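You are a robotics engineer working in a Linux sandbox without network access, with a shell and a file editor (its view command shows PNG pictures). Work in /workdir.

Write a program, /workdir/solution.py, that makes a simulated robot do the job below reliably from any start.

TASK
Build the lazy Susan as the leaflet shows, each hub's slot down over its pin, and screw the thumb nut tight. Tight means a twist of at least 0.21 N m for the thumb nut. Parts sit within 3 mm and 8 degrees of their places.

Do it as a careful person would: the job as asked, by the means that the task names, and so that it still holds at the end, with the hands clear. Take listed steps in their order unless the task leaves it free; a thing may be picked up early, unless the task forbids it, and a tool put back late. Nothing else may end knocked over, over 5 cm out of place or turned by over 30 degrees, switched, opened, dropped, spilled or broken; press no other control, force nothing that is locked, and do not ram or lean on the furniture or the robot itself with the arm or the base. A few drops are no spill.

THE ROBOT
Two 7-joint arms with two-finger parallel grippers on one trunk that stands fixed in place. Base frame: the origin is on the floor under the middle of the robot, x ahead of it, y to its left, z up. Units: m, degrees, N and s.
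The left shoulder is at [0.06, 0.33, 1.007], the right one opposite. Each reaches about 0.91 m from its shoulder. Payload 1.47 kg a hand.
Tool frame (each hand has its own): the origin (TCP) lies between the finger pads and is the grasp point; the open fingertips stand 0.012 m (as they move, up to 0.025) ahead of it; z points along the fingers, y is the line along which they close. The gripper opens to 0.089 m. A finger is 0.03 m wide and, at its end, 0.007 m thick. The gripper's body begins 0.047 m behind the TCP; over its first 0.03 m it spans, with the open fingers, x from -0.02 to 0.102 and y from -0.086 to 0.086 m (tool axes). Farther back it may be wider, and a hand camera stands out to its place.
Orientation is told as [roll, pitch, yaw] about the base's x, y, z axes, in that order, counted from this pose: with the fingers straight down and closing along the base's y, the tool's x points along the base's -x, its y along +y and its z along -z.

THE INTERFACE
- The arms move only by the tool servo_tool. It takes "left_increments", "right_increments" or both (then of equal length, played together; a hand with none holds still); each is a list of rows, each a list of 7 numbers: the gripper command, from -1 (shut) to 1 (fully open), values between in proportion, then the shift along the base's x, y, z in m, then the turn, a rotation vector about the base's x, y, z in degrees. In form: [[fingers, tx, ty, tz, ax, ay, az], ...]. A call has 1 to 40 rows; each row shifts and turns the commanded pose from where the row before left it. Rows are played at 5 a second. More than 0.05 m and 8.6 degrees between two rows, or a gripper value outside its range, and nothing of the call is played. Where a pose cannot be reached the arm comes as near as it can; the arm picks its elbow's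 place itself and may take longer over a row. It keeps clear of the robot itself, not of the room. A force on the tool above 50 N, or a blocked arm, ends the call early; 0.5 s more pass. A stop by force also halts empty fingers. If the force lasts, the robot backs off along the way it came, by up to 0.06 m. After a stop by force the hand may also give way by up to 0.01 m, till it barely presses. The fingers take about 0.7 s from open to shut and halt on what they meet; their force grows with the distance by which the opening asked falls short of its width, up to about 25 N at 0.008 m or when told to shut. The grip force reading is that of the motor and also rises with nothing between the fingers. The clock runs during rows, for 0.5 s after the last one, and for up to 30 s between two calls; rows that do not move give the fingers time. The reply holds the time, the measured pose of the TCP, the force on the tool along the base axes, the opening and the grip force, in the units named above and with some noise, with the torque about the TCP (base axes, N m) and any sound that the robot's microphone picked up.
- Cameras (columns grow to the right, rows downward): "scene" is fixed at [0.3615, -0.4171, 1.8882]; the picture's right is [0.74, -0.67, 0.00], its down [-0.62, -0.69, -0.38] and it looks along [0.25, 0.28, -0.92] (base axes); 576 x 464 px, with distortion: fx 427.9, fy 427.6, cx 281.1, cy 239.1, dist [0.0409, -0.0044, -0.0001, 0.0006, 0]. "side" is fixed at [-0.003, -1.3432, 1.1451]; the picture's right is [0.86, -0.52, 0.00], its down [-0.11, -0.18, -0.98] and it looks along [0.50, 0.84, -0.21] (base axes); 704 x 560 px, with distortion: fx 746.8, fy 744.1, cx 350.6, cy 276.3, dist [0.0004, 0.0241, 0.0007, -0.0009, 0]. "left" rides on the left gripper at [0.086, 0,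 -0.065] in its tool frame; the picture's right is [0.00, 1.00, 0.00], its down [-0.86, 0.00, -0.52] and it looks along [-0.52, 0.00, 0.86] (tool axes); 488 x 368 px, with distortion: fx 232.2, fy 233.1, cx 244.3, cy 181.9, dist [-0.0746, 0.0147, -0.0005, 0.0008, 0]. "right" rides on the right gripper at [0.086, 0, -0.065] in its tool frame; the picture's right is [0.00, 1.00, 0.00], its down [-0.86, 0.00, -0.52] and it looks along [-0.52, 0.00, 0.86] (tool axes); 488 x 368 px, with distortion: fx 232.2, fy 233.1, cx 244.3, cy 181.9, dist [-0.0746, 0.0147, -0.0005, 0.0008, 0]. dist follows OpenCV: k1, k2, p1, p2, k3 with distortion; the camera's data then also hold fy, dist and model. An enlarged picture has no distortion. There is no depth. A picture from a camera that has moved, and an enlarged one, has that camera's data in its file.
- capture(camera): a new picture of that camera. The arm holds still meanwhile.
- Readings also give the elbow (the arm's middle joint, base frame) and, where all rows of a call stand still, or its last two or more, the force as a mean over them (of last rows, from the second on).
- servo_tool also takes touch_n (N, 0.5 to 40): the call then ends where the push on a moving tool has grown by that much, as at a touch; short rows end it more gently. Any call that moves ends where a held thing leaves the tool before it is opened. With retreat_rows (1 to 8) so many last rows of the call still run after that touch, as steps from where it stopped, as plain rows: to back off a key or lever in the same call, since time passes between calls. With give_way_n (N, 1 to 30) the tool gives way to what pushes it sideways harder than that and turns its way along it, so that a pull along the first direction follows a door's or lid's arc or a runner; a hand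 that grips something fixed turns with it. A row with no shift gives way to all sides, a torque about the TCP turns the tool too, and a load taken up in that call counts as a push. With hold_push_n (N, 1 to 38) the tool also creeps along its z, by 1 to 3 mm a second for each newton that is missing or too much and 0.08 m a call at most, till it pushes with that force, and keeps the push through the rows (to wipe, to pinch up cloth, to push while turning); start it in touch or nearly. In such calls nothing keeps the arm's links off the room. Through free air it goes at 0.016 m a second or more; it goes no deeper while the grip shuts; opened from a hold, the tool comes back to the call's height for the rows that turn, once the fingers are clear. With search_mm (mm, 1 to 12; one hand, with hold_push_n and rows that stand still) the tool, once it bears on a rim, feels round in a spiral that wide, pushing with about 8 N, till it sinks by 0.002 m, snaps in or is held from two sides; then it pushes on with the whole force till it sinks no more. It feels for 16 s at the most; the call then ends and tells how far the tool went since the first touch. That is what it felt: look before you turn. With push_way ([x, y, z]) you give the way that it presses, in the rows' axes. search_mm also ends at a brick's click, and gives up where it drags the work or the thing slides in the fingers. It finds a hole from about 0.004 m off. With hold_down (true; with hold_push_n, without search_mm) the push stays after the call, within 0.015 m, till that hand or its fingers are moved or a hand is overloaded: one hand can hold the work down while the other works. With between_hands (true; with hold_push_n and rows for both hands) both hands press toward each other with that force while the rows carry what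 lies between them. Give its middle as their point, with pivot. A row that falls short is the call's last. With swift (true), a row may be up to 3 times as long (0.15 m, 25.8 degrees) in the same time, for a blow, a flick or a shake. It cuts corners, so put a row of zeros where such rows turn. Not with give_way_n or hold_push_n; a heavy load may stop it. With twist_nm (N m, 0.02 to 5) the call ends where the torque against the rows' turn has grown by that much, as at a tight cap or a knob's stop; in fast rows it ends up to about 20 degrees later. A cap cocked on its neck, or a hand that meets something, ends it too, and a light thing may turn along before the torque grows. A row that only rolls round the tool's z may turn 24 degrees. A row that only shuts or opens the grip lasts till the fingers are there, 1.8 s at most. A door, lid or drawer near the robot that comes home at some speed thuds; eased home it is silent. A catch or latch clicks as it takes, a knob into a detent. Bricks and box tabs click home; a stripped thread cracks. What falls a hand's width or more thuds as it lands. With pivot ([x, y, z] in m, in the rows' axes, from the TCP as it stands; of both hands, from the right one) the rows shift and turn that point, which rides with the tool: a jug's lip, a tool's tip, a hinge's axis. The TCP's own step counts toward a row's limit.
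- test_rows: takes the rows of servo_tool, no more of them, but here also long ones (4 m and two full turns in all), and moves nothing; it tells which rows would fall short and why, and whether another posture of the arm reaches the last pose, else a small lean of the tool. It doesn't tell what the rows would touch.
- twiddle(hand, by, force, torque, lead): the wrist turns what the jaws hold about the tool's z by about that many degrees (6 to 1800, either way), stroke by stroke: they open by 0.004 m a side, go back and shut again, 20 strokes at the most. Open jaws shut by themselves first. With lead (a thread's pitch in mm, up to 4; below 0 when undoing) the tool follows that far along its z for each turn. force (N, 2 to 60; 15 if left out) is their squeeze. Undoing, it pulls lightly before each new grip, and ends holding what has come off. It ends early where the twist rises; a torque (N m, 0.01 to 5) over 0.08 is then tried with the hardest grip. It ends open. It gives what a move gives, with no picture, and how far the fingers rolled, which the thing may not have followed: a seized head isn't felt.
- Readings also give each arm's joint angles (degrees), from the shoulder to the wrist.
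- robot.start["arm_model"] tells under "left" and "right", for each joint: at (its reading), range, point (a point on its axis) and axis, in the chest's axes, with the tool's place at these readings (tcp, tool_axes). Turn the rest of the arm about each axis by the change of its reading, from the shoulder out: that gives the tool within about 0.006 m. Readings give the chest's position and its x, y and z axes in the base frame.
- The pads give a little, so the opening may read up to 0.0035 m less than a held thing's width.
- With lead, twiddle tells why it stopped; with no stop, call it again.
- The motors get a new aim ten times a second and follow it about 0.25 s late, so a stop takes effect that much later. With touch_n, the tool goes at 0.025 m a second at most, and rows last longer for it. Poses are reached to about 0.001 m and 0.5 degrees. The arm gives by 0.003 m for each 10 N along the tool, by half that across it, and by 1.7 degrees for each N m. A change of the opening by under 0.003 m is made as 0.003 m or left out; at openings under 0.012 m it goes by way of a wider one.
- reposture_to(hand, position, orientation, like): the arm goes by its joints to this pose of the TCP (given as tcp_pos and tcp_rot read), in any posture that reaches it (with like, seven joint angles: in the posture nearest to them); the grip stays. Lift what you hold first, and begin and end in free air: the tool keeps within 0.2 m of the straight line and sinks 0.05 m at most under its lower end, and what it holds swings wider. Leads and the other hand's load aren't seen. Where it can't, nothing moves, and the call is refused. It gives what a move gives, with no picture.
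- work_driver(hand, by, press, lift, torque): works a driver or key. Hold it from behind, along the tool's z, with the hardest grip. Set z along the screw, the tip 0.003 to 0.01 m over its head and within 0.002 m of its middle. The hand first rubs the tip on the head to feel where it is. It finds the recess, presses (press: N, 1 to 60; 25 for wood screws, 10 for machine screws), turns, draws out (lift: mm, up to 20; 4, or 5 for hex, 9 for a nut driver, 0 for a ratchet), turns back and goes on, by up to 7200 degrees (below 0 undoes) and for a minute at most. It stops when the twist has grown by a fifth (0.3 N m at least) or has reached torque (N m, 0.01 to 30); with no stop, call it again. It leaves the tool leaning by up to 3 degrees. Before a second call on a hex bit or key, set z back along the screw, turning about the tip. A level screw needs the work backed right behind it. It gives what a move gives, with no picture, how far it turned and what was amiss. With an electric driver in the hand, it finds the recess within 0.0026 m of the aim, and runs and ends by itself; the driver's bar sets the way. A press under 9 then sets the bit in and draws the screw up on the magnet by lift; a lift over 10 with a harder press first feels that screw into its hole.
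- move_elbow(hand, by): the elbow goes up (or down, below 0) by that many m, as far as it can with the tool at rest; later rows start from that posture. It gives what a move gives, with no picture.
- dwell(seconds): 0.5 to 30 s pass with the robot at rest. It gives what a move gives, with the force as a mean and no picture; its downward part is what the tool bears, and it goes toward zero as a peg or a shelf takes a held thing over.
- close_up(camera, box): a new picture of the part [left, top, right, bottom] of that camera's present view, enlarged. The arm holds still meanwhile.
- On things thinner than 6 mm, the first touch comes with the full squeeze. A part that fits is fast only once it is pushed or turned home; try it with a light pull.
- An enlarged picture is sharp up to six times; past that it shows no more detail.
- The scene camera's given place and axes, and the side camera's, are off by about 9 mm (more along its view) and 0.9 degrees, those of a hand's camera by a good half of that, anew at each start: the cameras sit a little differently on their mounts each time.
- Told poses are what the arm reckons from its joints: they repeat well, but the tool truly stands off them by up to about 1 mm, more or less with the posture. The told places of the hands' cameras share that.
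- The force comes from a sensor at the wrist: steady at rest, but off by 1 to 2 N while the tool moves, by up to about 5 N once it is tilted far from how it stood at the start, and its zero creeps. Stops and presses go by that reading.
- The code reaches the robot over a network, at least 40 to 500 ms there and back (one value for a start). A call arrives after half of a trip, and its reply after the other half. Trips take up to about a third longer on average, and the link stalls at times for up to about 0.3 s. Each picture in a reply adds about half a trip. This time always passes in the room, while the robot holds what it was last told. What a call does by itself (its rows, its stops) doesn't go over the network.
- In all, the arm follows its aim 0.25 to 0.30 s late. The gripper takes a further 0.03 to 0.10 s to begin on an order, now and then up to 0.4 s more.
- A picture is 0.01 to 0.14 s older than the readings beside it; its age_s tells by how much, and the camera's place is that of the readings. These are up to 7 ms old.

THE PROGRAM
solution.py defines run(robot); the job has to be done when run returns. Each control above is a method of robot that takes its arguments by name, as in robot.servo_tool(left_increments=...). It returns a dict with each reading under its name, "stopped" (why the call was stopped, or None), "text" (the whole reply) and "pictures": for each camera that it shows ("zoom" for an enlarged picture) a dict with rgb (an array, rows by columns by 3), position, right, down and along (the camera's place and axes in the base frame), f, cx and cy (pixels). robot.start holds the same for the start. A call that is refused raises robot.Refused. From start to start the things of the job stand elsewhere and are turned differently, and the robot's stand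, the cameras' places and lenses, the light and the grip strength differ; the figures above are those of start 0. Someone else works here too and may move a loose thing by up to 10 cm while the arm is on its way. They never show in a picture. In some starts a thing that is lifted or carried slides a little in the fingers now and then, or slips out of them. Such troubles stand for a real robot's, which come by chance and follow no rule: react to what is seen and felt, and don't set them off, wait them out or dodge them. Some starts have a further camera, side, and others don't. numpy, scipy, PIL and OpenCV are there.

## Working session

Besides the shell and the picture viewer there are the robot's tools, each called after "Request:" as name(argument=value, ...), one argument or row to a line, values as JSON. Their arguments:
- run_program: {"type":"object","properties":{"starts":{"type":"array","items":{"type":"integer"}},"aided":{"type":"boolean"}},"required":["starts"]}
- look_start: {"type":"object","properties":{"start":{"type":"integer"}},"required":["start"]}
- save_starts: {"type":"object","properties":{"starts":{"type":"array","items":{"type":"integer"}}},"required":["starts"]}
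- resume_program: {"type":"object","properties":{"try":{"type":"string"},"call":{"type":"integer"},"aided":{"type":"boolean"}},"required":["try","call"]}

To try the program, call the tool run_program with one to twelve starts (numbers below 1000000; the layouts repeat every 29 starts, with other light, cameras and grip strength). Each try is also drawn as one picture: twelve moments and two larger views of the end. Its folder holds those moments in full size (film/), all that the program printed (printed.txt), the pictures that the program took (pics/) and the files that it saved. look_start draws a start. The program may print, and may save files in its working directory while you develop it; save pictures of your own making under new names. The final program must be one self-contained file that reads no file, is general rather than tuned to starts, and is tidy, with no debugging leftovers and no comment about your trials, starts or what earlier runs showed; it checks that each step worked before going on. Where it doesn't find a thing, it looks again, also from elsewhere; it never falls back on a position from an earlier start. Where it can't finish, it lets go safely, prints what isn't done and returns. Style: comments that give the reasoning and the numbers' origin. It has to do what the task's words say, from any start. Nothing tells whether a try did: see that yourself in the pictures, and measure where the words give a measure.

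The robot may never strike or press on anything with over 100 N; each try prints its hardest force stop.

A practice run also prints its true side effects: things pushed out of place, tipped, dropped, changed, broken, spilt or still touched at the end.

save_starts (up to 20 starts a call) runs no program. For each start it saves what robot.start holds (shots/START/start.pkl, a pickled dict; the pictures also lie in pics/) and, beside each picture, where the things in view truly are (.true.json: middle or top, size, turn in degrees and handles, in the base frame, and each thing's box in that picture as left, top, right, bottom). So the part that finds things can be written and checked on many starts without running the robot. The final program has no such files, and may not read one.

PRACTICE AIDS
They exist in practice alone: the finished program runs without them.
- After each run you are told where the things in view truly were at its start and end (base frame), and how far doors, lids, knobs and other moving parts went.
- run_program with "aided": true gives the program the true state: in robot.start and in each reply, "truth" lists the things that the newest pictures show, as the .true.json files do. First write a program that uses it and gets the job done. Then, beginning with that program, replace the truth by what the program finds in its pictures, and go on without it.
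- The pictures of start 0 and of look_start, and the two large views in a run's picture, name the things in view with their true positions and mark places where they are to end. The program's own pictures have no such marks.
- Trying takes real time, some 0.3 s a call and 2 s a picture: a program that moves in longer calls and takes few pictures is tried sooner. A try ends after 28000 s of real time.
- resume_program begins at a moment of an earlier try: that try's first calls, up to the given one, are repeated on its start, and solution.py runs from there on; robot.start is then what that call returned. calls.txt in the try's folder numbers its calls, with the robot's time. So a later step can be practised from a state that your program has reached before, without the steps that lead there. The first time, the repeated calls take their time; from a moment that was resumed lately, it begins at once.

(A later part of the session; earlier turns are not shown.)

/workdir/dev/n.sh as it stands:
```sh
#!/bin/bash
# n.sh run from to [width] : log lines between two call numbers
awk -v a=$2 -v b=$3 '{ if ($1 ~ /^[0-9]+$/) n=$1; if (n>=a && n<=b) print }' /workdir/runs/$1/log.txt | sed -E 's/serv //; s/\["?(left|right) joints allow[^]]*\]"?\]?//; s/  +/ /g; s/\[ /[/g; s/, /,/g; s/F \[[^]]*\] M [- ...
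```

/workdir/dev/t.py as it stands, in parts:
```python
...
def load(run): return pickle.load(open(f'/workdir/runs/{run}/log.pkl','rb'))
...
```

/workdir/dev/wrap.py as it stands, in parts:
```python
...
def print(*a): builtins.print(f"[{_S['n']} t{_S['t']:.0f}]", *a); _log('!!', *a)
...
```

```bash
cd /workdir; cat src/40_hand.py src/45_bench.py
```

```text
# ---------------------------------------------------------------- arms and hands

class Unfinished(Exception):
    """The job cannot go on; the text tells why."""


class Mishap(Exception):
    """A step went wrong in a way that a new attempt may mend."""


class Slipped(Mishap):
    def __init__(self, kind, place):
        super().__init__(f"the {kind} slipped out of the fingers")
        self.place = place


class Arm:
    """An arm's kinematics, to tell which poses it reaches and in which posture."""

    def __init__(self, start, side):
        model, chest = start["arm_model"][side], np.array(start["chest position"])
        self.readings, self.limits = np.array(model["at"]), np.array(model["range"])
        self.points, self.directions = np.array(model["point"]) + chest, np.array(model["axis"])
        self.tcp, self.axes = np.array(model["tcp"]) + chest, np.array(model["tool_axes"]).T
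        self.shoulder = self.points[0]

    def solve(self, tcp, axes, seed):
        """Joint angles near seed that reach a pose (damped Newton steps), or None."""
        joints = np.array(seed, float)
        for _ in range(60):
            turn, shift, points, directions = np.eye(3), np.zeros(3), [], []
            for point, direction, change in zip(self.points, self.directions, joints - self.readings):
                points.append(turn @ point + shift)
                directions.append(turn @ direction)
                own = about(direction, change)
                turn, shift = turn @ own, shift + turn @ (point - own @ point)
            here = turn @ self.tcp + shift
            error = np.r_[tcp - here, 0.3 * np.radians(turn_of(axes @ (turn @ self.axes).T))]
            if np.linalg.norm(error) < 3e-4:
                return joints
            slopes = np.r_[np.cross(directions, here - points).T, 0.3 * np.transpose(directions)]
            step = np.degrees(slopes.T @ np.linalg.solve(slopes @ slopes.T + 1e-4 * np.eye(6), error))
            joints = np.clip(joints + step * min(1, 20 / np.abs(step).max()), *(self.limits + [2, -2]).T)
        return None

    def follow(self, joints, poses):
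        """The joint angles after rows through poses: the arm, too, takes the least steps of its joints."""
        for pose in poses:
            if joints is not None:
                joints = self.solve(*pose, joints)
        return joints


def line(start, end, point=ORIGIN, step=0.04, turn=8.0):
    """Poses (tcp, axes), one a row, that lead a point of the tool straight from one pose to another."""
    (a, a_axes), (b, b_axes) = start, end
    whole = turn_of(b_axes @ a_axes.T)
    a, b = a + a_axes @ point, b + b_axes @ point
    n = int(max(np.linalg.norm(b - a) / step, np.linalg.norm(whole) / turn)) + 1
    turned = [rotation(np.radians(whole) * (i + 1) / n) @ a_axes for i in range(n)]
    return [(a + (b - a) * (i + 1) / n - axes @ point, axes) for i, axes in enumerate(turned)]


# What a hand holds: its place and axes in the tool frame, and the opening that it was taken with.
Load = namedtuple("Load", "kind place axes width")

# The robot's [roll, pitch, yaw] count from these tool axes.
FINGERS_DOWN = np.diag([-1.0, 1.0, -1.0])

# Elbow up and the wrist bent forward: from here the arm reaches both the table and the pole's top.
ELBOW_UP = (0, 25, 0, 140, 0, -50, 0)


class Hand:
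    """One hand. Each move is reckoned from the pose last read, so a stop leaves no error behind."""

    def __init__(self, robot, side):
        self.robot, self.side, self.sign = robot, side, 1 if side == "left" else -1
        self.arm = Arm(robot.start, side)
        self.home = np.array([0.55, 0.38 * self.sign - 0.06, 0.89])
        self.home_axes = tool(self.facing(self.home))
        self.mount = np.zeros(7)
        self.order = FULL_OPENING
        self.load = None
        self.read(robot.start)

    def read(self, reply):
        self.tcp, self.force, self.moment, self.joints = (
            np.array(reply[f"{self.side}_{name}"]) for name in ("tcp_pos", "ft_force", "moment", "joint angles"))
        self.axes = Rotation.from_euler("xyz", reply[f"{self.side}_tcp_rot"], degrees=True).as_matrix() @ FINGERS_DOWN
        self.opening, self.stopped = reply[f"{self.side}_opening"], reply.get("stopped")
        if self.load and self.opening < self.load.width - 0.004:
            load, self.load = self.load, None
            raise Slipped(load.kind, self.at(load.place))

    @property
    def pose(self):
        return self.tcp, self.axes

    @property
    def astray(self):
        """Far from ELBOW_UP. Rows that pass near a straight wrist swing the elbow out, and may flip the wrist."""
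        return abs(self.joints[2]) > 40 or abs(self.joints[4]) > 90 or self.joints[5] > 20

    def at(self, point):
        """Where a point of the tool frame is."""
        return self.tcp + self.axes @ point

    def facing(self, place):
        """The azimuth from the shoulder to a place: the way of pointing that suits the arm best."""
        return azimuth(place - self.arm.shoulder)

    def reaches(self, tcp, axes, seed=ELBOW_UP):
        """With the elbow bent by 50 degrees, there are some 2 cm to spare."""
        joints = self.arm.solve(tcp, axes, seed)
        return joints is not None and joints[3] > 50

    def play(self, poses, settle=2, **options):
        """Pass through poses, then stand for some rows: the arm runs 0.3 s late and pictures need it at rest."""
        fingers = min(2 * self.order / FULL_OPENING - 1, 1)
        rows = [[fingers, *(b - a), *turn_of(b_axes @ a_axes.T)] for (a, a_axes), (b, b_axes) in zip([self.pose] + poses, poses)]
        rows += [[fingers, 0, 0, 0, 0, 0, 0]] * settle
        for first in range(0, len(rows), 40):
            self.read(self.robot.servo_tool(**{self.side + "_increments": np.array(rows[first:first + 40]).tolist()}, **options))
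            if self.stopped:
                break

    def is_at(self, tcp, axes, within=0.004):
        return np.linalg.norm(self.tcp - tcp) < within and np.linalg.norm(turn_of(axes @ self.axes.T)) < 2

    def go(self, place, axes=None, point=ORIGIN, step=0.04, within=0.004):
        """Bring a point of the tool straight to a place, through free air."""
        axes = self.axes if axes is None else axes
        goal = place - axes @ point, axes
        for _ in range(3):
            self.play(line(self.pose, goal, point, step))
            if not self.stopped and np.linalg.norm(self.tcp - goal[0]) > 0.002:
                self.play([], 2)    # near a straight wrist the arm runs later still
            if self.stopped:
                raise Mishap(f"the {self.side} arm was stopped: {self.stopped}")
            if self.is_at(*goal, within):
                return
            self.lift_elbow()
        raise Mishap(f"the {self.side} arm does not reach {np.round(goal[0], 2)}")

    def shift(self, by, step=0.04):
        self.go(self.tcp + by, step=step)

    def aim(self, place, axes=None, point=ORIGIN):
        """Like go, but as exactly as the motors' 1 mm steps allow."""
        axes = self.axes if axes is None else axes
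        for _ in range(3):
            self.go(place, axes, point, 0.01)
            if np.abs(self.at(point) - place).max() < 0.0006:
                break

    def feel(self, place, force, point=ORIGIN, step=0.003):
        """Bring a point towards a place till the tool is pushed back by force; tell how far it fell short."""
        way = unit(place - self.at(point))
        self.play(line(self.pose, (place - self.axes @ point, self.axes), step=step), touch_n=force)
        return (place - self.at(point)) @ way

    def lift_elbow(self):
        self.read(self.robot.move_elbow(hand=self.side, by=0.3))

    def reposture(self, tcp, axes, seed):
        joints = self.arm.solve(tcp, axes, seed)
        if joints is None:
            raise Mishap(f"the {self.side} arm does not reach {np.round(tcp, 2)}")
        angles = Rotation.from_matrix(axes @ FINGERS_DOWN).as_euler("xyz", degrees=True)
        try:
            self.read(self.robot.reposture_to(hand=self.side, position=tcp.tolist(), orientation=angles.tolist(), like=joints.tolist()))
        except self.robot.Refused as refusal:
            raise Mishap(refusal) from refusal

    def set_fingers(self, opening):
        self.order = opening
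        self.play([], 3)

    def grasp(self, kind, place, axes, width):
        """Shut on a thing with this place, axes and width. The pads centre it, and give by up to 3.5 mm."""
        self.set_fingers(0)
        if not width - 0.0036 < self.opening < width + 0.002:
            self.set_fingers(width + 0.016)
            raise Mishap(f"the fingers did not shut on the {kind}")
        self.load = Load(kind, self.axes.T @ (place - self.tcp) * [1, 0, 1], self.axes.T @ axes, self.opening)

    def release(self, room=0.016):
        width, self.load = self.load.width, None
        self.set_fingers(width + room)

    def held(self):
        """Place and axes of what the hand holds."""
        return self.at(self.load.place), self.axes @ self.load.axes

    def saw_held(self, place, axes):
        self.load = self.load._replace(place=self.axes.T @ (place - self.tcp), axes=self.axes.T @ axes)

    def picture(self, place, half):
        if place is None:
            return self.robot.capture(camera=self.side)["pictures"][self.side]
        camera = self.robot.start["pictures"][self.side]
        size = np.array(camera["rgb"].shape[1::-1])
        q = CAMERA_AXES @ (self.axes.T @ (place - self.tcp) - CAMERA_AT - self.mount[:3])
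        reach = size * min(half * camera["f"] / q[2] / size[1], 0.45)
        middle = np.clip(camera["f"] * q[:2] / q[2] + [camera["cx"], camera["cy"]], reach, size - reach)
        return self.robot.close_up(camera=self.side, box=np.r_[middle - reach, middle + reach].tolist())["pictures"]["zoom"]

    def look(self, place=None, half=None):
        """The camera's whole picture, or an enlarged one that shows half (m) above and below a place.
        A picture is older than the camera's place that comes with it, so the arm must have been at rest."""
        for creep in (0.0015, 0.0004, 0.0004, 0.0004):
            before, view = self.tcp, View(self.picture(place, half), self.opening, self.mount)
            self.tcp, self.axes = view.tcp, view.tool_axes
            if np.linalg.norm(self.tcp - before) < creep:
                break
        return view


# ---------------------------------------------------------------- what lies where, and ways round it

# A box with half sizes (x, y) about its centre, turned by yaw and padded by radius, between two heights.
# A round one may be hollow within a smaller radius.
Block = namedtuple("Block", "centre yaw half radius low high hollow", defaults=[-1])

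SMALL_PARTS = ("pin", *COLOUR)
TABLE_TOP = Block(ORIGIN, 0, (2, 2), 0, 0, TABLE)
LEAFLET = Block(np.array([1.15, 0.25, 0]), 0, (0.2, 0.3), 0, 0, 1.02)


def drum(centre, radius, low, high):
    return Block(centre, 0, (0, 0), radius, low, high)


def block_of(thing):
    """The room that a loose thing takes up, with the rest that a pin or the pole lies on."""
    if thing.kind == "pin":
        return Block(thing.place, thing.yaw, (PIN_HALF, 0.015), 0, TABLE, thing.place[2] + 0.004)
    if thing.kind == "pole":
        return Block(thing.place, thing.yaw, (0.125, 0), 0.016, TABLE, thing.place[2] + POLE_R)
    radius = TRAY_R if thing.kind == "shelf" else ROUND[thing.kind].radius
    return drum(thing.place, radius, TABLE, thing.place[2] + ROUND[thing.kind].height)


def corners_of(block):
    """Points round a block's top and bottom."""
    rim = arc(1, 0, 24)[0]
    rim = (block.radius * rim + np.sign(rim) * [*block.half, 0]) @ yawed(block.yaw).T
    return np.vstack([rim + at_height(block.centre, z) for z in (block.low, block.high)])


def hand_shape(opening, load=None):
    """Points of the gripper and of a large load, in the tool frame and some 25 mm apart at most."""
    tip, w = fingertip(opening), opening / 2
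    back = [(0, 0), (0.0074, 0), (0.0074, -0.01), (0.0125, -0.0185), (0.016, -0.038), (0.03, -0.052), (0.045, -0.066)]
    points = [[[x, side * (w + y), tip + z] for x in (-PAD_HALF, 0, PAD_HALF) for side in (1, -1) for y, z in back]]
    for box in BODY_BOXES:
        steps = [np.linspace(low, high, int((high - low) / 0.03) + 2) for low, high in box]
        points.append(np.stack(np.meshgrid(*steps), -1).reshape(-1, 3))
    if load and load.kind == "shelf":
        tray = join(arc(TRAY_R, TRAY_HEIGHT, 36), *[arc(r, 0, round(280 * r)) for r in np.linspace(0.025, TRAY_R, 5)])
        points.append(placed(tray, load.place, load.axes)[0])
    elif load and load.kind == "pole":
        points.append(placed(segment(-TANG_LENGTH * UP, (POLE_LENGTH + STUD_LENGTH) * UP, 20), load.place, load.axes)[0])
    return np.vstack(points)


def beside(block, points):
    """How far points lie outside a block on the map."""
    out = np.abs((points - block.centre) @ yawed(block.yaw))[..., :2] - block.half
    from_box = np.linalg.norm(np.maximum(out, 0), axis=-1) + np.minimum(out.max(-1), 0)
    return np.maximum(from_box - block.radius, block.hollow - from_box)


def clearance(shape, poses, blocks):
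    """For each pose, how far a shape stays from the nearest block."""
    points = np.array([tcp + shape @ axes.T for tcp, axes in poses])
    z = points[..., 2]
    return np.min([np.max([beside(b, points), b.low - z, z - b.high], 0).min(1) for b in blocks], 0)


class Bench:
    """The map of the table. Things may be moved unseen, so it only tells where to look first."""

    def __init__(self):
        self.things = []                # loose parts
        self.rests, self.stack = [], []  # blocks: empty rests, and what has been built
        self.socket, self.yaw = None, 0.0
        self.top = None                 # the middle of the pole's top face

    def base_blocks(self):
        if self.socket is None:
            return []
        board = Block(self.socket, self.yaw, (BASE_HALF, BASE_HALF), 0.003, TABLE, BASE_TOP)
        return [board, drum(self.socket, SOCKET_R, TABLE, SOCKET_TOP), *[b._replace(centre=self.socket) for b in self.stack]]

    def blocks(self):
        return [LEAFLET, *self.base_blocks(), *self.rests, *map(block_of, self.things)]

    def blocks_round(self, thing):
        """What the fingers have to keep clear of in taking a thing. Of a tray that it lies in, only
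        the rim and the boss count, and nothing else that it lies on."""
        blocks = []
        for b in [LEAFLET, *self.base_blocks(), *self.rests, *[block_of(t) for t in self.things if t is not thing]]:
            if beside(b, thing.place) > 0.005 or b.low > thing.place[2] + 0.002:
                blocks.append(b)
            elif b.radius == TRAY_R:
                blocks += [b._replace(hollow=TRAY_R - 0.006), b._replace(radius=ROUND["shelf"].radius)]
        return blocks

    def floors(self):
        """The board and the trays, on which a part may come down, as blocks that end at their floors."""
        return self.base_blocks()[:1] + [b._replace(high=b.low + TRAY_FLOOR) for b in self.blocks() if b.radius == TRAY_R]

    def floor_under(self, place):
        return max([TABLE] + [f.high for f in self.floors() if beside(f, place) < 0 and f.high < place[2] + 0.002])

    @property
    def has_shelf(self):
        return any(block.radius == TRAY_R for block in self.stack)

    def over_pole(self, place):
        return self.top is not None and apart(place, self.top) < 0.02

    def free_place(self, hand, farthest, beyond=0.0):
        """A place on the table before a hand's shoulder, up to x = farthest, with room for a small part
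        and the fingers, and as much room again a little way beyond it."""
        places = np.mgrid[0.56:farthest:0.02, -0.16:0.17:0.02, 0:1].reshape(3, -1).T + [0, hand.arm.shoulder[1], TABLE]
        room = np.min([beside(block, places + [x, 0, 0]) for block in self.blocks() for x in (0, beyond)], 0)
        return places[np.argmax(np.minimum(room, 0.06) - 0.05 * np.linalg.norm(places - hand.home, axis=1))]

    def enter(self, found):
        """Add sightings, each in place of the worse and older ones at its place."""
        kept = []
        for thing in sorted(found, key=lambda t: -t.score) + self.things:
            large = thing.kind in ("shelf", "pole")
            if all(apart(thing.place, t.place) > (0.15 if large and t.kind == thing.kind else 0.03) for t in kept):
                kept.append(thing)
        self.things = kept

    def prune(self, wanted):
        """A sighting is false or stale once there are as many newer and better ones as such parts are loose."""
        self.things = [t for i, t in enumerate(self.things)
                       if sum(s.kind == t.kind and s.score >= t.score for s in self.things[:i]) < wanted.count(t.kind)]

    def see_base(self, view):
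        """From afar it is found only to 5 mm, so what is known stays unless it has clearly moved."""
        found = spot(view, "base")
        if found and (self.socket is None or apart(found[0].place, self.socket) > 0.008):
            self.socket, self.yaw = found[0].place, found[0].yaw
            if self.top is not None:
                self.top = at_height(self.socket, self.top[2])
        return bool(found)

    def update(self, view, kinds, sought=None):
        """Enter the things of these kinds that a picture shows on the table, and return them. The base and
        the shelves are masked first, since their edges and bosses resemble the smaller parts; on them,
        only the sought kind is looked for."""
        raised = [t for floor in self.floors() if sought in SMALL_PARTS for t in spot(view, sought, floor.high)
                  if beside(floor, t.place) < 0.01 and apart(t.place, floor.centre) > 0.03]
        for block in self.base_blocks():
            view.hide(corners_of(block))
        shelves = spot(view, "shelf") if "shelf" in kinds else []
        self.enter(shelves)
        for shelf in self.all("shelf"):
            view.hide(corners_of(block_of(shelf)))
        others = raised + [t for kind in kinds - {"shelf"} for t in spot(view, kind)]
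        self.enter(others)
        return [t for t in self.things if any(t is s for s in shelves + others)]

    def all(self, kind):
        return [t for t in self.things if t.kind == kind]

    def forget(self, thing):
        self.things = [t for t in self.things if t is not thing]

    def route(self, hand, goal):
        """Poses that lead a hand to a goal pose 2 cm clear of everything: straight, or by up to two corners."""
        shape, blocks = hand_shape(max(hand.opening, hand.order), hand.load), self.blocks() + [TABLE_TOP]
        ends = [hand.pose, goal]

        def room(poses):
            # Near the shoulder and high up, the upper arm stands upright and the elbow may swing anywhere.
            out = np.array([tcp for tcp, _ in poses]) - hand.arm.shoulder
            return np.minimum(clearance(shape, poses, blocks), np.hypot(out[:, 0], out[:, 1]) - 0.8 * out[:, 2] - 0.555)

        def slack(a, b):
            poses = line(a, b, step=0.015)
            # Near either end no more room is asked for than there is.
            asked = [min(0.02, *[there - 0.002 + 0.2 * np.linalg.norm(tcp - end[0]) for end, there in zip(ends, at_ends)])
                     for tcp, _ in poses]
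            return (room(poses) - asked).min()

        def corners(tcp, axes):
            """Behind and over an end, and round the pole. The hand swings along with the arm, which spares the wrist."""
            highest = max(hand.tcp[2], goal[0][2]) + 0.015
            places = [at_height(tcp - back * heading(azimuth(axes[:, 2])), z) for back in (0, 0.06, 0.12)
                      for z in (tcp[2], tcp[2] + 0.03, tcp[2] + 0.07, highest)]
            if self.socket is not None:
                places += [at_height(self.socket + r * heading(hand.sign * a), z) for r in (0.2, 0.3)
                           for a in (75, 100, 135, 170) for z in (0.88, highest)]
            return [(place, yawed(hand.facing(place) - hand.facing(tcp)) @ axes) for place in places]

        def length(pair):
            places = np.array([hand.tcp, pair[0][1][0], pair[1][1][0], goal[0]])
            legs = np.linalg.norm(np.diff(places, axis=0), axis=1)
            return legs.sum() + 0.03 * (legs > 0.001).sum()

        at_ends = room(ends)
        firsts = [(slack(hand.pose, corner), corner) for corner in corners(*hand.pose)]
        lasts = [(slack(corner, goal), corner) for corner in corners(*goal)]
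        best, way = -0.008, None
        for (first, a), (last, b) in sorted(product(firsts, lasts), key=length):
            if min(first, last) > best and (worst := min(first, last, slack(a, b))) > best:
                best, way = worst, [a, b, goal]
                if best >= 0:
                    break
        if way is None:
            raise Mishap(f"no free way for the {hand.side} hand")
        return way
```

```bash
cd /workdir; cat src/00_head.py src/10_geometry.py; cat dev/wrap.py
```

```text
"""Build the lazy Susan: pole, two tiers (pin, hub, ring, shelf, collar), pivot plate and thumb nut.

Everything is located by laying a part's known outline over the edges in the hand cameras' pictures.
Lengths are in m and angles in degrees, except inside fits, where small turns are in radians.
"""
from collections import namedtuple
from contextlib import suppress
from functools import partial
from itertools import product

import cv2
import numpy as np
from scipy.spatial.transform import Rotation

# ---------------------------------------------------------------- the kit, as measured in close-ups

TABLE = 0.740                 # height of the table top
BASE_HALF, BASE_TOP = 0.1098, TABLE + 0.0114
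SOCKET_TOP, SOCKET_R = TABLE + 0.042, 0.0189
SLOT_HALF = (0.0043, 0.0096)              # the socket's slot; its long side lies along the base's y

# The pole's own frame: origin in the middle of its shoulder, z up the pole, x along the cross holes.
POLE_R, POLE_LENGTH = 0.0095, 0.2247      # from the shoulder to the top face
TANG_HALF, TANG_LENGTH = (0.004, 0.0093), 0.025
STUD_R, STUD_LENGTH, PITCH = 0.004, 0.0208, 0.00125
HOLE_R, HOLE_HEIGHTS = 0.0034, (0.020, 0.1355)
POLE_ON_REST = TABLE + 0.019              # height of its axis as it is laid out

PIN_R, PIN_HALF = 0.003, 0.025
PIN_ON_REST = TABLE + 0.0165
PIN_THROUGH = 0.028                       # from this depth on, a pin's tip shows behind the pole

# radius and height are those of what the fingers take (for a shelf, its boss); bore is the hole's
# radius, bevel its lead-in; grip is how high over the part's underside the fingers' low corner goes.
Round = namedtuple("Round", "radius height bore bevel grip")
ROUND = {
    "hub": Round(0.0219, 0.022, 0.010, 0.0008, 0.005),
    "ring": Round(0.0209, 0.008, 0.010, 0.0007, 0.0018),
    "shelf": Round(0.017, 0.030, 0.010, 0.0003, 0.011),
    "collar": Round(0.0159, 0.014, 0.010, 0.0006, 0.003),
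    "plate": Round(0.0269, 0.012, 0.0044, 0.0007, 0.002),
    "nut": Round(0.0158, 0.015, 0.0046, 0.0008, 0.0035),
}
TRAY_R, TRAY_HEIGHT = 0.128, 0.026        # a shelf's rim
TRAY_FLOOR = 0.004                        # the thickness of its floor
DOT_R, DOT_CIRCLE = 0.0018, 0.020         # the four dots on either face of the pivot plate
NOTCH_WIDTH = 0.007                       # the slot in a hub's underside
HUB_DROP = 0.006                          # a seated hub's underside is this far under its pin's axis

# ---------------------------------------------------------------- the gripper, in its tool frame

FULL_OPENING = 0.089
PAD_HALF, FINGER_THICKNESS = 0.0147, 0.0074
# A finger's pad, back and links as blocks: half width along x, then corners as (y, z) from the pad's tip.
FINGER_BLOCKS = [(0.0158, [(-0.0006, -0.0005), (0.008, -0.0005), (0.008, -0.04), (-0.0006, -0.04)]),
                 (0.0158, [(0.005, -0.0185), (0.0125, -0.0185), (0.0125, -0.04), (0.005, -0.04)]),
                 (0.021, [(0.0, -0.038), (0.016, -0.038), (0.045, -0.066), (0.045, -0.07), (0.0, -0.07)])]
# Ranges along x, y and z of the body's front, the body and wrist, the box under it and the camera.
BODY_BOXES = [((-0.02, 0.04), (-0.05, 0.05), (-0.06, -0.047)), ((-0.032, 0.045), (-0.05, 0.05), (-0.24, -0.08)),
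              ((-0.054, -0.04), (-0.028, 0.028), (-0.14, -0.081)), ((0.06, 0.102), (-0.04, 0.04), (-0.09, -0.052))]
CAMERA_AT = np.array([0.086, 0.0, -0.065])
CAMERA_AXES = np.array([[0.0, 1.0, 0.0], [-0.8561, 0.0, -0.5168], [-0.5168, 0.0, 0.8561]])

ORIGIN, UP = np.zeros(3), np.array([0.0, 0.0, 1.0])


def fingertip(opening):
    """How far the tips stand ahead of the TCP: they swing on 55 mm links, from 12 mm (open) to 25 mm."""
    return np.sqrt(0.055 ** 2 - (opening / 2 - 0.009) ** 2) - 0.030


def low_corner(opening):
    """The pads' corner that is lowest with the camera on top."""
    return np.array([-PAD_HALF, 0, fingertip(opening)])

# ---------------------------------------------------------------- geometry

def unit(v):
    return np.asarray(v, float) / np.linalg.norm(v)


def rotation(vector):
    """Rotation matrix of a rotation vector in radians."""
    angle = np.linalg.norm(vector)
    if angle < 1e-12:
        return np.eye(3)
    x, y, z = np.asarray(vector) / angle
    k = np.array([[0, -z, y], [z, 0, -x], [-y, x, 0]])
    return np.eye(3) + np.sin(angle) * k + (1 - np.cos(angle)) * k @ k


def about(axis, degrees):
    return rotation(np.radians(degrees) * unit(axis))


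def yawed(degrees):
    return about(UP, degrees)


def turn_of(matrix):
    """Rotation vector in degrees."""
    return Rotation.from_matrix(matrix).as_rotvec(degrees=True)


def swing(a, b):
    """The least rotation that takes direction a to direction b."""
    axis = np.cross(unit(a), unit(b))
    sine = np.linalg.norm(axis)
    return rotation(axis / sine * np.arctan2(sine, unit(a) @ unit(b))) if sine > 1e-9 else np.eye(3)


def heading(degrees):
    return yawed(degrees)[:, 0]


def azimuth(v):
    return float(np.degrees(np.arctan2(v[1], v[0])))


def wrap(degrees, period=360):
    return (degrees + period / 2) % period - period / 2


def at_height(p, z):
    return np.array([p[0], p[1], z])


def apart(a, b):
    """The distance between two places on the map."""
    return np.hypot(a[0] - b[0], a[1] - b[1])


def tool(towards, pitch=60):
    """Tool axes with the camera on top and the fingers tipped up from straight down by pitch."""
    s, c = np.sin(np.radians(pitch)), np.cos(np.radians(pitch))
    return yawed(towards) @ np.array([[c, 0, s], [0, -1, 0], [s, 0, -c]])


# An outline is an array of shape (2, n, 3): n points on a thing's edges, and the edges' directions.

def segment(a, b, n):
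    a, b = np.asarray(a, float), np.asarray(b, float)
    steps = (np.arange(n)[:, None] + 0.5) / n
    return np.array([a + steps * (b - a), np.tile(unit(b - a), (n, 1))])


def arc(radius, z, n, middle=0.0, half=np.pi):
    a = middle + half * (2 * (np.arange(n) + 0.5) / n - 1)
    return np.array([np.c_[radius * np.cos(a), radius * np.sin(a), np.full(n, z)],
                     np.c_[-np.sin(a), np.cos(a), np.zeros(n)]])


def rectangle(half_x, half_y, z, n):
    corners = np.array([[half_x, half_y, z], [-half_x, half_y, z], [-half_x, -half_y, z], [half_x, -half_y, z]])
    return join(*[segment(0.9 * a + 0.1 * b, 0.1 * a + 0.9 * b, n) for a, b in zip(corners, np.roll(corners, 1, 0))])


def flanks(eye, radius, z0, z1, n):
    """The two lines that bound a cylinder round the z axis, as seen from eye."""
    middle, half = np.arctan2(eye[1], eye[0]), np.arccos(min(radius / np.hypot(eye[0], eye[1]), 1))
    sides = [radius * np.array([np.cos(a), np.sin(a), 0]) for a in (middle - half, middle + half)]
    return join(*[segment(side + z0 * UP, side + z1 * UP, n) for side in sides])


def join(*outlines):
    return np.concatenate(outlines, axis=1)


def placed(outline, origin, axes=np.eye(3)):
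    points, directions = outline @ axes.T
    return np.array([points + origin, directions])



# ================= development wrapper (not part of the final program)
import builtins, pickle, traceback, time as _time, warnings
warnings.simplefilter('ignore')
np.set_printoptions(precision=4, suppress=True, linewidth=220)
_LOG = open('log.txt', 'w'); _REC = open('rec.pkl', 'wb'); _S = dict(n=0, t=0, T={})
def _log(*a): builtins.print(*a, file=_LOG, flush=True)
def print(*a): builtins.print(f"[{_S['n']} t{_S['t']:.0f}]", *a); _log('!!', *a)
def _rec(x): pickle.dump(x, _REC); _REC.flush()
def _short(x):
    if isinstance(x, View): return f'V{x.n}'
    if isinstance(x, np.ndarray): return 'R' + str(turn_of(x).round(1)) if x.shape == (3, 3) else str(x)
    if isinstance(x, (float, np.floating)): return f'{x:.3f}'
    if isinstance(x, (list, tuple)): return '(' + ' '.join(_short(y) for y in x) + ')'
    return str(x)
def _pack(x):
    if isinstance(x, View): return dict(view=x.n, opening=x.opening, mount=x.mount0)
    return [_pack(y) for y in x] if isinstance(x, list) else x
_vinit = View.__init__
def _vi(self, picture, opening, mount):
    _vinit(self, picture, opening, mount); self.n = picture.get('n'); self.mount0 = mount
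View.__init__ = _vi
def _wrap(name):
    f = globals()[name]
    def g(*a, **k):
        packed = [_pack(x) for x in a]; r = f(*a, **k)
        _rec(dict(fit=name, args=packed, kw=k, out=r, T=dict(_S['T']), n=_S['n']))
        _log('  ~', name, _short(a[0]), a[1] if isinstance(a[1], str) else '', '->', _short(r)); return r
    globals()[name] = g
for _n in [n for n in list(globals()) if n.startswith(('locate_', 'calibrate_on_base'))]: _wrap(_n)
_upd = Bench.update
def _u(self, view, *a, **k):
    r = _upd(self, view, *a, **k); _log('  ~ map', view.n, ' '.join(f'{t.kind}({t.place[0]:.3f},{t.place[1]:.3f};{t.score:.2f})' for t in r)); return r
Bench.update = _u
class _Robot:
    def __init__(s, r): s.r = r; s.start = r.start; s.Refused = r.Refused; s.note(r.start)
    def note(s, r):
        for t in r.get('truth', []):
            for k in [k for k, o in _S['T'].items() if o['name'] == t['name'] and (t['name'] in ('carousel base', 'carousel pole', 'pole rest', 'pivot plate', 'thumb nut') or np.linalg.norm(np.subtract(o['centre'], t['centre'])) < 0.004)]: del _S['T'][k]
            _S['T'][(t['name'], _S['n'], tuple(t['centre']))] = t
    def __getattr__(s, name):
        def call(**k):
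            try: r = getattr(s.r, name)(**k)
            except s.Refused as e: _log('REFUSED', name, e); raise
            _S['n'] += 1; _S['t'] = r.get('time', _S['t']); s.note(r)
            for cam, p in r.get('pictures', {}).items():
                p['n'] = _S['n']; q = dict(p); q['rgb'] = cv2.imencode('.png', p['rgb'])[1]; q['cam'] = k.get('camera'); q['truth'] = r.get('truth'); _rec(dict(pic=q))
                if r.get('truth') and cam == 'zoom':
                    c = np.array(p['position']); d = np.array(p['along'])
                    near = sorted([t for t in r['truth'] if 'rest' not in t['name']], key=lambda t: np.linalg.norm(t['centre'] - c - 0.12 * d))[:2]
                    _log(_S['n'], 'zoom', k['camera'][0], ' '.join(f"{t['name'].split()[-1]}{t['centre']}y{t['yaw']:.0f}t{t['tilt']}" for t in near))
            h = k.get('hand') or ('left' if 'left_increments' in k else 'right')
            if h + '_tcp_pos' in r and name not in ('capture', 'close_up'):
                R = Rotation.from_euler('xyz', r[h + '_tcp_rot'], degrees=True).as_matrix() @ FINGERS_DOWN
                ex = [l[:110] for l in r['text'].split('\n') if l and not l.startswith(('left_', 'right_', 'time', 'chest')) and 'stops so far' not in l and 'joints allow' not in l]
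                _log(_S['n'], f"t{r['time']:.0f}", name[:4], h[0], len(k.get(h + '_increments', [])), np.array(r[h + '_tcp_pos']), f'az{azimuth(R[:, 2]):.0f}', 'F', r[h + '_ft_force'], 'M', r[h + '_moment'][2], 'o', r[h + '_opening'],
                     np.round(r[h + '_joint angles']).astype(int), 'touch' if 'touch_n' in k else '', ex or '')
            return r
        return call
_att = Job.attempt
def _a(self, name, step):
    if STOP and STOP in name: raise Unfinished('dev stop')
    _log('==', name); _att(self, name, step)
Job.attempt = _a
_run = run
def run(robot):
    try: _run(_Robot(robot))
    except Exception: builtins.print(traceback.format_exc()[-900:]); _log(traceback.format_exc())
    builtins.print(f"calls {_S['n']} time {_S['t']:.0f} cpu {_time.process_time():.0f}")
# ---- injected drops
import random as _random
DROP = {}
_play = Hand.play
def _p(self, poses, settle=2, **o):
    job = _S.get('job')
    if self.load and not o and len(poses) > 3 and _S.get('drop') and _S['step'].endswith(self.load.kind + _S['tail']) and not job.on_pole and not job.pin_depth:
        at = [t + a @ self.load.place for t, a in poses]
        ks = [k for k, p in enumerate(at) if 0.03 < p[2] - job.bench.floor_under(p) < _S['high']]
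        if ks and (_random.random() < 0.75 if len(poses) > 5 else _random.random() < 0.15):
            k = _random.choice(ks); _S['drop'] -= 1
            rows = [[-1 if i < k else 2 * (self.load.width + 0.02) / FULL_OPENING - 1, *(b - a), *turn_of(B @ A.T)] for i, ((a, A), (b, B)) in enumerate(zip([self.pose] + poses, poses))][:k + 2]
            print(f'INJECT {self.load.kind} at {at[k].round(3)} over {at[k][2] - job.bench.floor_under(at[k]):.2f}')
            self.robot.servo_tool(**{self.side + '_increments': np.array(rows, float).tolist()})
            return _play(self, [], 4)
    _play(self, poses, settle, **o)
Hand.play = _p
_att2 = Job.attempt
def _a2(self, name, step):
    kind = [k for k in DROP if k in name.replace('in the base', '')]
    _S.update(job=self, step=name, tail=' in the base' if 'pole' in name else ' tight' if 'nut' in name else '', high=_random.choice([0.12, 0.12, 0.2]), drop=int(bool(kind) and _random.random() < DROP[kind[0]]))
    _att2(self, name, step)
Job.attempt = _a2
_feel_foot = Job.feel_foot
def _ff(self, hand, kind, seat):
    r = _feel_foot(self, hand, kind, seat); _log(f'  ~ over {kind} {r * 1e3:.1f}'); return r
Job.feel_foot = _ff
_look = Hand.look
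def _lk(self, *a):
    b, n = self.tcp, _S['n']; r = _look(self, *a)
    if _S['n'] > n + 1: _log(f'  ~ moved {np.linalg.norm(self.tcp - b) * 1e3:.1f} in {_S["n"] - n}')
    return r
Hand.look = _lk
```

```bash
cd /workdir; python3 - <<'E'
import pickle
f=open('runs/055_start105/rec.pkl','rb')
while True:
    try: r=pickle.load(f)
    except EOFError: break
    if 'pic' in r:
        p=r['pic']
        b=[t for t in (p['truth'] or []) if 'base' in t['name']]
        if p['n']<50: print(p['n'],p['cam'],[(t['centre'],t['yaw']) for t in b])
E
dev/n.sh 055_start105 0 30 150; ls runs/055_start105; ls dev
```

```text
3 left [([0.782, -0.096, 0.761], -81.0)]
5 left [([0.782, -0.096, 0.761], -81.0)]
8 right [([0.782, -0.096, 0.761], -81.0)]
10 right [([0.782, -0.096, 0.761], -81.0)]
13 right [([0.782, -0.096, 0.761], -81.0)]
15 right [([0.782, -0.096, 0.761], -81.0)]
17 right [([0.782, -0.096, 0.761], -81.0)]
20 left [([0.782, -0.096, 0.761], -81.0)]
22 left [([0.782, -0.096, 0.761], -81.0)]
24 left [([0.782, -0.096, 0.761], -81.0)]
27 right [([0.782, -0.096, 0.761], -81.0)]
28 right [([0.782, -0.096, 0.761], -81.0)]
32 right [([0.782, -0.096, 0.761], -81.0)]
44 left [([0.713, -0.137, 0.761], -81.0)]
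46 left [([0.713, -0.137, 0.761], -81.0)]
== look over the table
1 t4 repo l 0 [0.5202 0.3799 0.8895] az0 o 0.0888 [-11 7 -4 164 -16 -47 3] 
2 t6 l 3 [0.5198 0.3799 0.89 ] az0 o 0.0 [-11 7 -4 164 -16 -47 3] 
 ~ map 3 hub(0.584,0.137;0.98) ring(0.582,0.216;0.95) plate(0.585,0.336;0.89) collar(0.565,0.276;0.81) pole(0.887,0.550;0.71) pole(0.653,0.556;0.50) s
4 t12 l 8 [0.52 0.1403 0.8902] az-10 o 0.0 [21 13 16 154 34 -46 -12] 
 ~ map 5 plate(0.587,0.329;0.98) ring(0.585,0.206;0.97) collar(0.567,0.269;0.90) hub(0.587,0.125;0.68) pin(0.711,0.074;0.63) pole(0.563,-0.055;0.59) s
6 t20 repo r 0 [0.52 -0.4995 0.8896] az-0 o 0.0888 [-32 14 -9 151 -50 -47 15] 
7 t23 r 3 [0.5201 -0.4995 0.8896] az-0 o 0.0 [-32 14 -9 151 -50 -47 15] 
 ~ map 8 hub(0.575,-0.314;0.98) ring(0.579,-0.396;0.96) collar(0.672,-0.396;0.91) pin(0.645,-0.314;0.81) nut(0.587,-0.535;0.76) shelf(0.845,-0.435;0.9
9 t28 r 8 [0.519 -0.2606 0.8907] az10 o 0.0 [-2 7 10 164 -3 -47 0] 
 ~ map 10 hub(0.574,-0.303;0.99) ring(0.576,-0.387;0.96) collar(0.670,-0.387;0.91) pin(0.642,-0.305;0.81) pole(0.569,-0.075;0.81) shelf(0.842,-0.426;0
== check the right camera
11 t34 l 7 [0.5499 0.3204 0.8902] az-1 o 0.0 [-2 14 3 159 0 -53 -1] 
12 t38 r 9 [0.714 -0.1209 0.8222] az18 o 0.0504 [10 46 10 115 5 -40 -10] 
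14 t41 r 4 [0.7251 -0.1431 0.893 ] az4 o 0.0888 [26 37 -2 113 35 -33 -18] 
16 t44 r 6 [0.6738 -0.1144 0.8323] az30 o 0.02 [-1 42 16 123 -16 -41 -7] 
 ~ locate_base V13 -> ([0.7832 -0.0966 0.782 ] 9.081 0.927)
 ~ locate_base V15 -> ([0.7837 -0.0969 0.782 ] 9.193 0.919)
 ~ locate_base V17 -> ([0.7836 -0.0963 0.782 ] 9.167 0.964)
 ~ calibrate_on_base (V13 V15 V17) -> ([0.0042 0.0053 -0.0099 0.0039 -0.0052 0.0014 -0.0008] [0.7829 -0.0964 0.7817] 9.180 0.910)
== check the left camera
18 t49 r 11 [0.5491 -0.4406 0.8907] az-12 o 0.02 [-15 15 2 157 -1 -52 0] 
19 t53 l 13 [0.7227 -0.0613 0.8214] az-30 o 0.0499 [26 56 9 92 9 -28 -14] 
21 t56 l 5 [0.7676 -0.0258 0.8922] az-44 o 0.0888 [-5 58 39 87 -24 -10 -18] 
23 t60 l 6 [0.6755 -0.1026 0.8313] az-18 o 0.0196 [58 57 -18 92 43 -25 -12] 
 ~ locate_base V20 -> ([0.7823 -0.0959 0.782 ] 9.440 0.850)
 ~ locate_base V22 -> ([0.7821 -0.0942 0.782 ] 9.151 0.835)
 ~ locate_base V24 -> ([0.7827 -0.0961 0.782 ] 8.478 0.938)
 ~ calibrate_on_base (V20 V22 V24) -> ([0.0039 -0.0067 -0.0081 0.0021 0.0112 -0.0159 0.0008] [0.7829 -0.0963 0.7823] 9.398 0.880)
== stand the pole in the base
25 t67 l 14 [0.5487 0.3195 0.8897] az-1 o 0.0196 [15 14 -15 160 -3 -54 5] 
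26 t70 r 11 [0.4934 -0.1125 0.8348] az26 o 0.0 [10 29 18 157 4 -65 -10] 
 ~ map 27 hub(0.589,0.127;0.98) ring(0.586,0.211;0.94) pole(0.566,-0.084;0.78) pin(0.715,0.077;0.59) shelf(0.767,0.237;0.73)
28 zoom r pole[0.564,-0.07,0.759]y0t90 hub[0.57,-0.31,0.751]y-110t0
 ~ locate_lying_pole V28 -> ([0.5644 -0.0705 0.759 ] 90.125 [0.8918 0.4681 0.2256])
 ~ locate_lying_pole V28 -> ([0.5644 -0.071 0.759 ] 270.243 [0.908 0.531 0.5665])
29 t77 r 4 [0.4926 -0.1129 0.9149] az26 o 0.034 [8 7 20 161 4 -48 -4] 
30 t81 repo r 0 [0.5643 -0.0706 0.9088] az180 o 0.034 [22 40 2 68 8 92 112] 
calls.txt
film
film.png
log.txt
pics
printed.txt
rec.pkl
solution.py
M.pkl
M7.pkl
c.sh
c1.py
c2.py
c7.py
cal1.py
cal2.py
cam.py
ed.py
extra.drop
h1.py
k1.py
k2.py
k3.py
k4.py
kin.py
lg.sh
lib0.py
lib1.py
lib2.py
model.py
n.sh
p1.py
p2.py
p3.py
p5.py
p6.py
pin1.py
pole1.py
q1.py
q10.py
q11.py
q12.py
q13.py
q2.py
q3.py
q4.py
q4b.py
q5.py
q6.py
q7.py
q8.py
q9.py
r1.py
s1.py
s2.py
shelf1.py
showlog.py
t.py
truth.py
u1.py
u2.py
v1.py
vis.py
wrap.py
```

```bash
cd /workdir; ls runs | wc -l; python3 - <<'E'
import pickle,glob,os
import numpy as np
for d in sorted(glob.glob('runs/*')):
    fn=d+'/rec.pkl'
    if not os.path.exists(fn): continue
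    f=open(fn,'rb'); last=None; lastn=None; out=[]
    while True:
        try: r=pickle.load(f)
        except Exception: break
        if 'pic' in r:
            p=r['pic']
            b=[t for t in (p.get('truth') or []) if 'base' in t['name']]
            if b:
                c=np.array(b[0]['centre'])
                if last is not None and np.linalg.norm(c-last)>0.008: out.append((lastn,p['n'],last[:2].tolist(),c[:2].tolist()))
                last=c; lastn=p['n']
    if out:
        steps=[];n=0
        for l in open(d+'/log.txt'):
            w=l.split()
            if w and w[0].isdigit(): n=int(w[0])
            if l.startswith('=='): steps.append((n,l.strip()))
        for o in out: print(d,o,[s for s in steps if s[0]<o[1]][-1:])
E
```

```text
122
runs/032_start11 (10, 13, [0.802, -0.084], [0.717, -0.125]) [(9, '== check the right camera')]
runs/033_start7 (33, 45, [0.737, -0.105], [0.796, -0.099]) [(23, '== stand the pole in the base')]
runs/036_start11 (35, 47, [0.802, -0.084], [0.72, -0.071]) [(23, '== stand the pole in the base')]
runs/038_start2 (27, 33, [0.8, -0.095], [0.731, -0.095]) [(23, '== stand the pole in the base')]
runs/038_start21 (27, 33, [0.802, -0.106], [0.734, -0.096]) [(23, '== stand the pole in the base')]
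runs/055_start105 (32, 44, [0.782, -0.096], [0.713, -0.137]) [(23, '== stand the pole in the base')]
```

```bash
cd /workdir; for r in 033_start7 036_start11 038_start2 038_start21; do echo "#### $r"; head -8 runs/$r/printed.txt | cut -c1-200; done; dev/n.sh 036_start11 40 70 150 | head -40; cat dev/extra.drop; cat dev/ed.py
```

```text
#### 033_start7
[47 t100] stand the pole in the base: the tang and the socket are not to be seen
[59 t130] stand the pole in the base: the pole's ends are not to be told
[79 t174] stand the pole in the base: the tang and the socket are not to be seen
[90 t203] stand the pole in the base: the pole's ends are not to be told
[92 t203] stand the pole in the base: the pole's ends are not to be told
[94 t203] stand the pole in the base: the pole's ends are not to be told
[94 t203] Stopped: six attempts failed. Not done: stand the pole in the base, fit the lower pin, fit the lower hub, fit the lower ring, fit the lower shelf, fit the lower collar, fit the upper pin, fi
calls 95 time 216 cpu 35
#### 036_start11
[49 t94] stand the pole in the base: the tang and the socket are not to be seen
[550 t1053] The thumb nut took 0.34 N m.
[550 t1053] The lazy Susan is built.
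calls 553 time 1063 cpu 86
#### 038_start2
[62 t130] Stopped: dev stop. Not done: fit the lower pin, fit the lower hub, fit the lower ring, fit the lower shelf, fit the lower collar, fit the upper pin, fit the upper hub, fit the upper ring, fi
calls 64 time 135 cpu 19
#### 038_start21
[62 t147] Stopped: dev stop. Not done: fit the lower pin, fit the lower hub, fit the lower ring, fit the lower shelf, fit the lower collar, fit the upper pin, fit the upper hub, fit the upper ring, fi
calls 64 time 152 cpu 19
40 t76 r 7 [0.5809 -0.1227 0.9762] az-174 o 0.0187 [19 41 1 56 4 105 104] 
41 t79 r 13 [0.5808 -0.1228 0.9757] az-92 o 0.0187 [22 27 10 80 -23 86 37] 
42 t82 r 13 [0.5804 -0.1229 0.9762] az-11 o 0.0187 [9 5 16 115 -21 43 -41] 
43 t86 r 14 [0.7388 -0.1022 0.9824] az74 o 0.0187 [-25 50 38 86 80 58 -130] 
44 t87 r 4 [0.7964 -0.1018 1.0091] az74 o 0.0187 [-18 58 35 66 73 59 -119] 
45 t88 r 4 [0.7977 -0.1031 0.9346] az74 o 0.0187 [-17 66 34 64 73 60 -124] 
46 t92 l 13 [0.6843 -0.0649 0.8005] az-28 o 0.0887 [38 57 -4 99 9 -40 -1] 
47 zoom l base[0.72,-0.071,0.761]y-84t0 pole[0.802,-0.086,0.933]y103t0
48 t94 l 6 [0.764 0.0406 0.8098] az-42 o 0.0887 [-1 64 17 84 -51 -30 16] 
49 zoom l pin[0.736,0.078,0.757]y-61t90 base[0.72,-0.071,0.761]y-84t0
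 ~ locate_tang (V47 V49) -> ([0.8032 -0.0864 0.823 ] R[0.2 -0.1 13.5] [0.8164 -0.0913 0.7845] 5.759 0.226)
!! stand the pole in the base: the tang and the socket are not to be seen
50 t97 r 3 [0.7978 -0.1027 0.9493] az74 o 0.0187 [-17 64 35 64 73 60 -123] 
51 t104 r 25 [0.5813 -0.1237 0.8048] az-173 o 0.0187 [49 57 -49 73 40 90 83] 
52 t107 r 14 [0.5816 -0.1222 0.7752] az-173 o 0.0187 [49 60 -48 74 42 88 82] touch ['stop 13 (right hand): the force on the tool changed by as much as
53 t108 r 3 [0.5816 -0.1222 0.7752] az-173 o 0.0309 [49 60 -48 74 42 88 82] 
54 t110 r 4 [0.5812 -0.1229 0.8205] az-173 o 0.0309 [50 56 -50 72 39 92 83] 
55 t114 r 16 [0.5506 -0.4399 0.8903] az-0 o 0.0309 [21 26 -51 151 -38 -61 26] 
56 t116 repo r 0 [0.5503 -0.4399 0.8908] az-0 o 0.0309 [-20 16 -6 154 -29 -52 7] 
57 t118 l 9 [0.5198 0.1404 0.8903] az-30 o 0.0 [11 11 3 157 -20 -44 4] 
59 t121 l 7 [0.5497 0.3207 0.8896] az0 o 0.0 [7 14 -5 159 3 -54 0] 
60 t124 r 11 [0.4897 -0.1255 0.8339] az2 o 0.0 [29 32 19 149 47 -67 -8] 
 ~ map 61 hub(0.561,0.083;0.98) hub(0.654,-0.365;0.96) ring(0.557,-0.312;0.93) pin(0.665,-0.283;0.85) pole(0.578,-0.126;0.81) pin(0.736,0.079;0.56) sh
62 zoom r pole[0.574,-0.121,0.759]y7t90 base[0.72,-0.071,0.761]y-84t0
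 ~ locate_lying_pole V62 -> ([0.5764 -0.1385 0.759 ] 96.596 [0.8826 0.0802 0.4983])
 ~ locate_lying_pole V62 -> ([0.5746 -0.1223 0.759 ] 276.629 [0.891 0.4591 0.6126])
63 t128 r 4 [0.4903 -0.1253 0.9146] az2 o 0.034 [29 13 22 151 58 -54 -19] 
64 t132 repo r 0 [0.5743 -0.1223 0.9093] az-174 o 0.034 [19 39 0 70 5 93 102] 
65 t134 r 5 [0.6001 -0.1199 0.8217] az-173 o 0.034 [19 49 0 67 5 86 102] 
 ~ locate_lying_pole V66 -> ([0.5748 -0.124 0.759 ] 276.464 [0.7495 0.5819 0.1889])
67 t135 r 3 [0.5927 -0.1223 0.8042] az-173 o 0.034 [19 49 0 71 5 82 102] 
68 t138 r 9 [0.581 -0.1226 0.7759] az-173 o 0.034 [20 48 0 76 5 77 101] touch 
69 t139 r 3 [0.5811 -0.1226 0.7759] az-174 o 0.0187 [20 48 0 76 5 77 101] 
70 t141 r 5 [0.5813 -0.1221 0.8062] az-173 o 0.0184 [20 46 0 75 5 80 102] 
DROP = dict(pin=0.6, hub=0.35, ring=0.35, shelf=0.25, collar=0.35, plate=0.5, nut=0.5)
def sub(path, old, new):
    path='/workdir/src/'+path; s=open(path).read(); assert s.count(old)==1, (path, old[:60], s.count(old)); open(path,'w').write(s.replace(old,new))
def between(path, a, b, new):
    path='/workdir/src/'+path; s=open(path).read(); assert s.count(a)==1,(a,s.count(a)); i=s.index(a); j=s.index(b,i+1) if b else len(s); open(path,'w').write(s[:i]+new+s[j:])
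H,G,V,L,S,A,B,J='00_head.py 10_geometry.py 20_view.py 30_locate.py 35_spot.py 40_hand.py 45_bench.py 50_job.py'.split()
```

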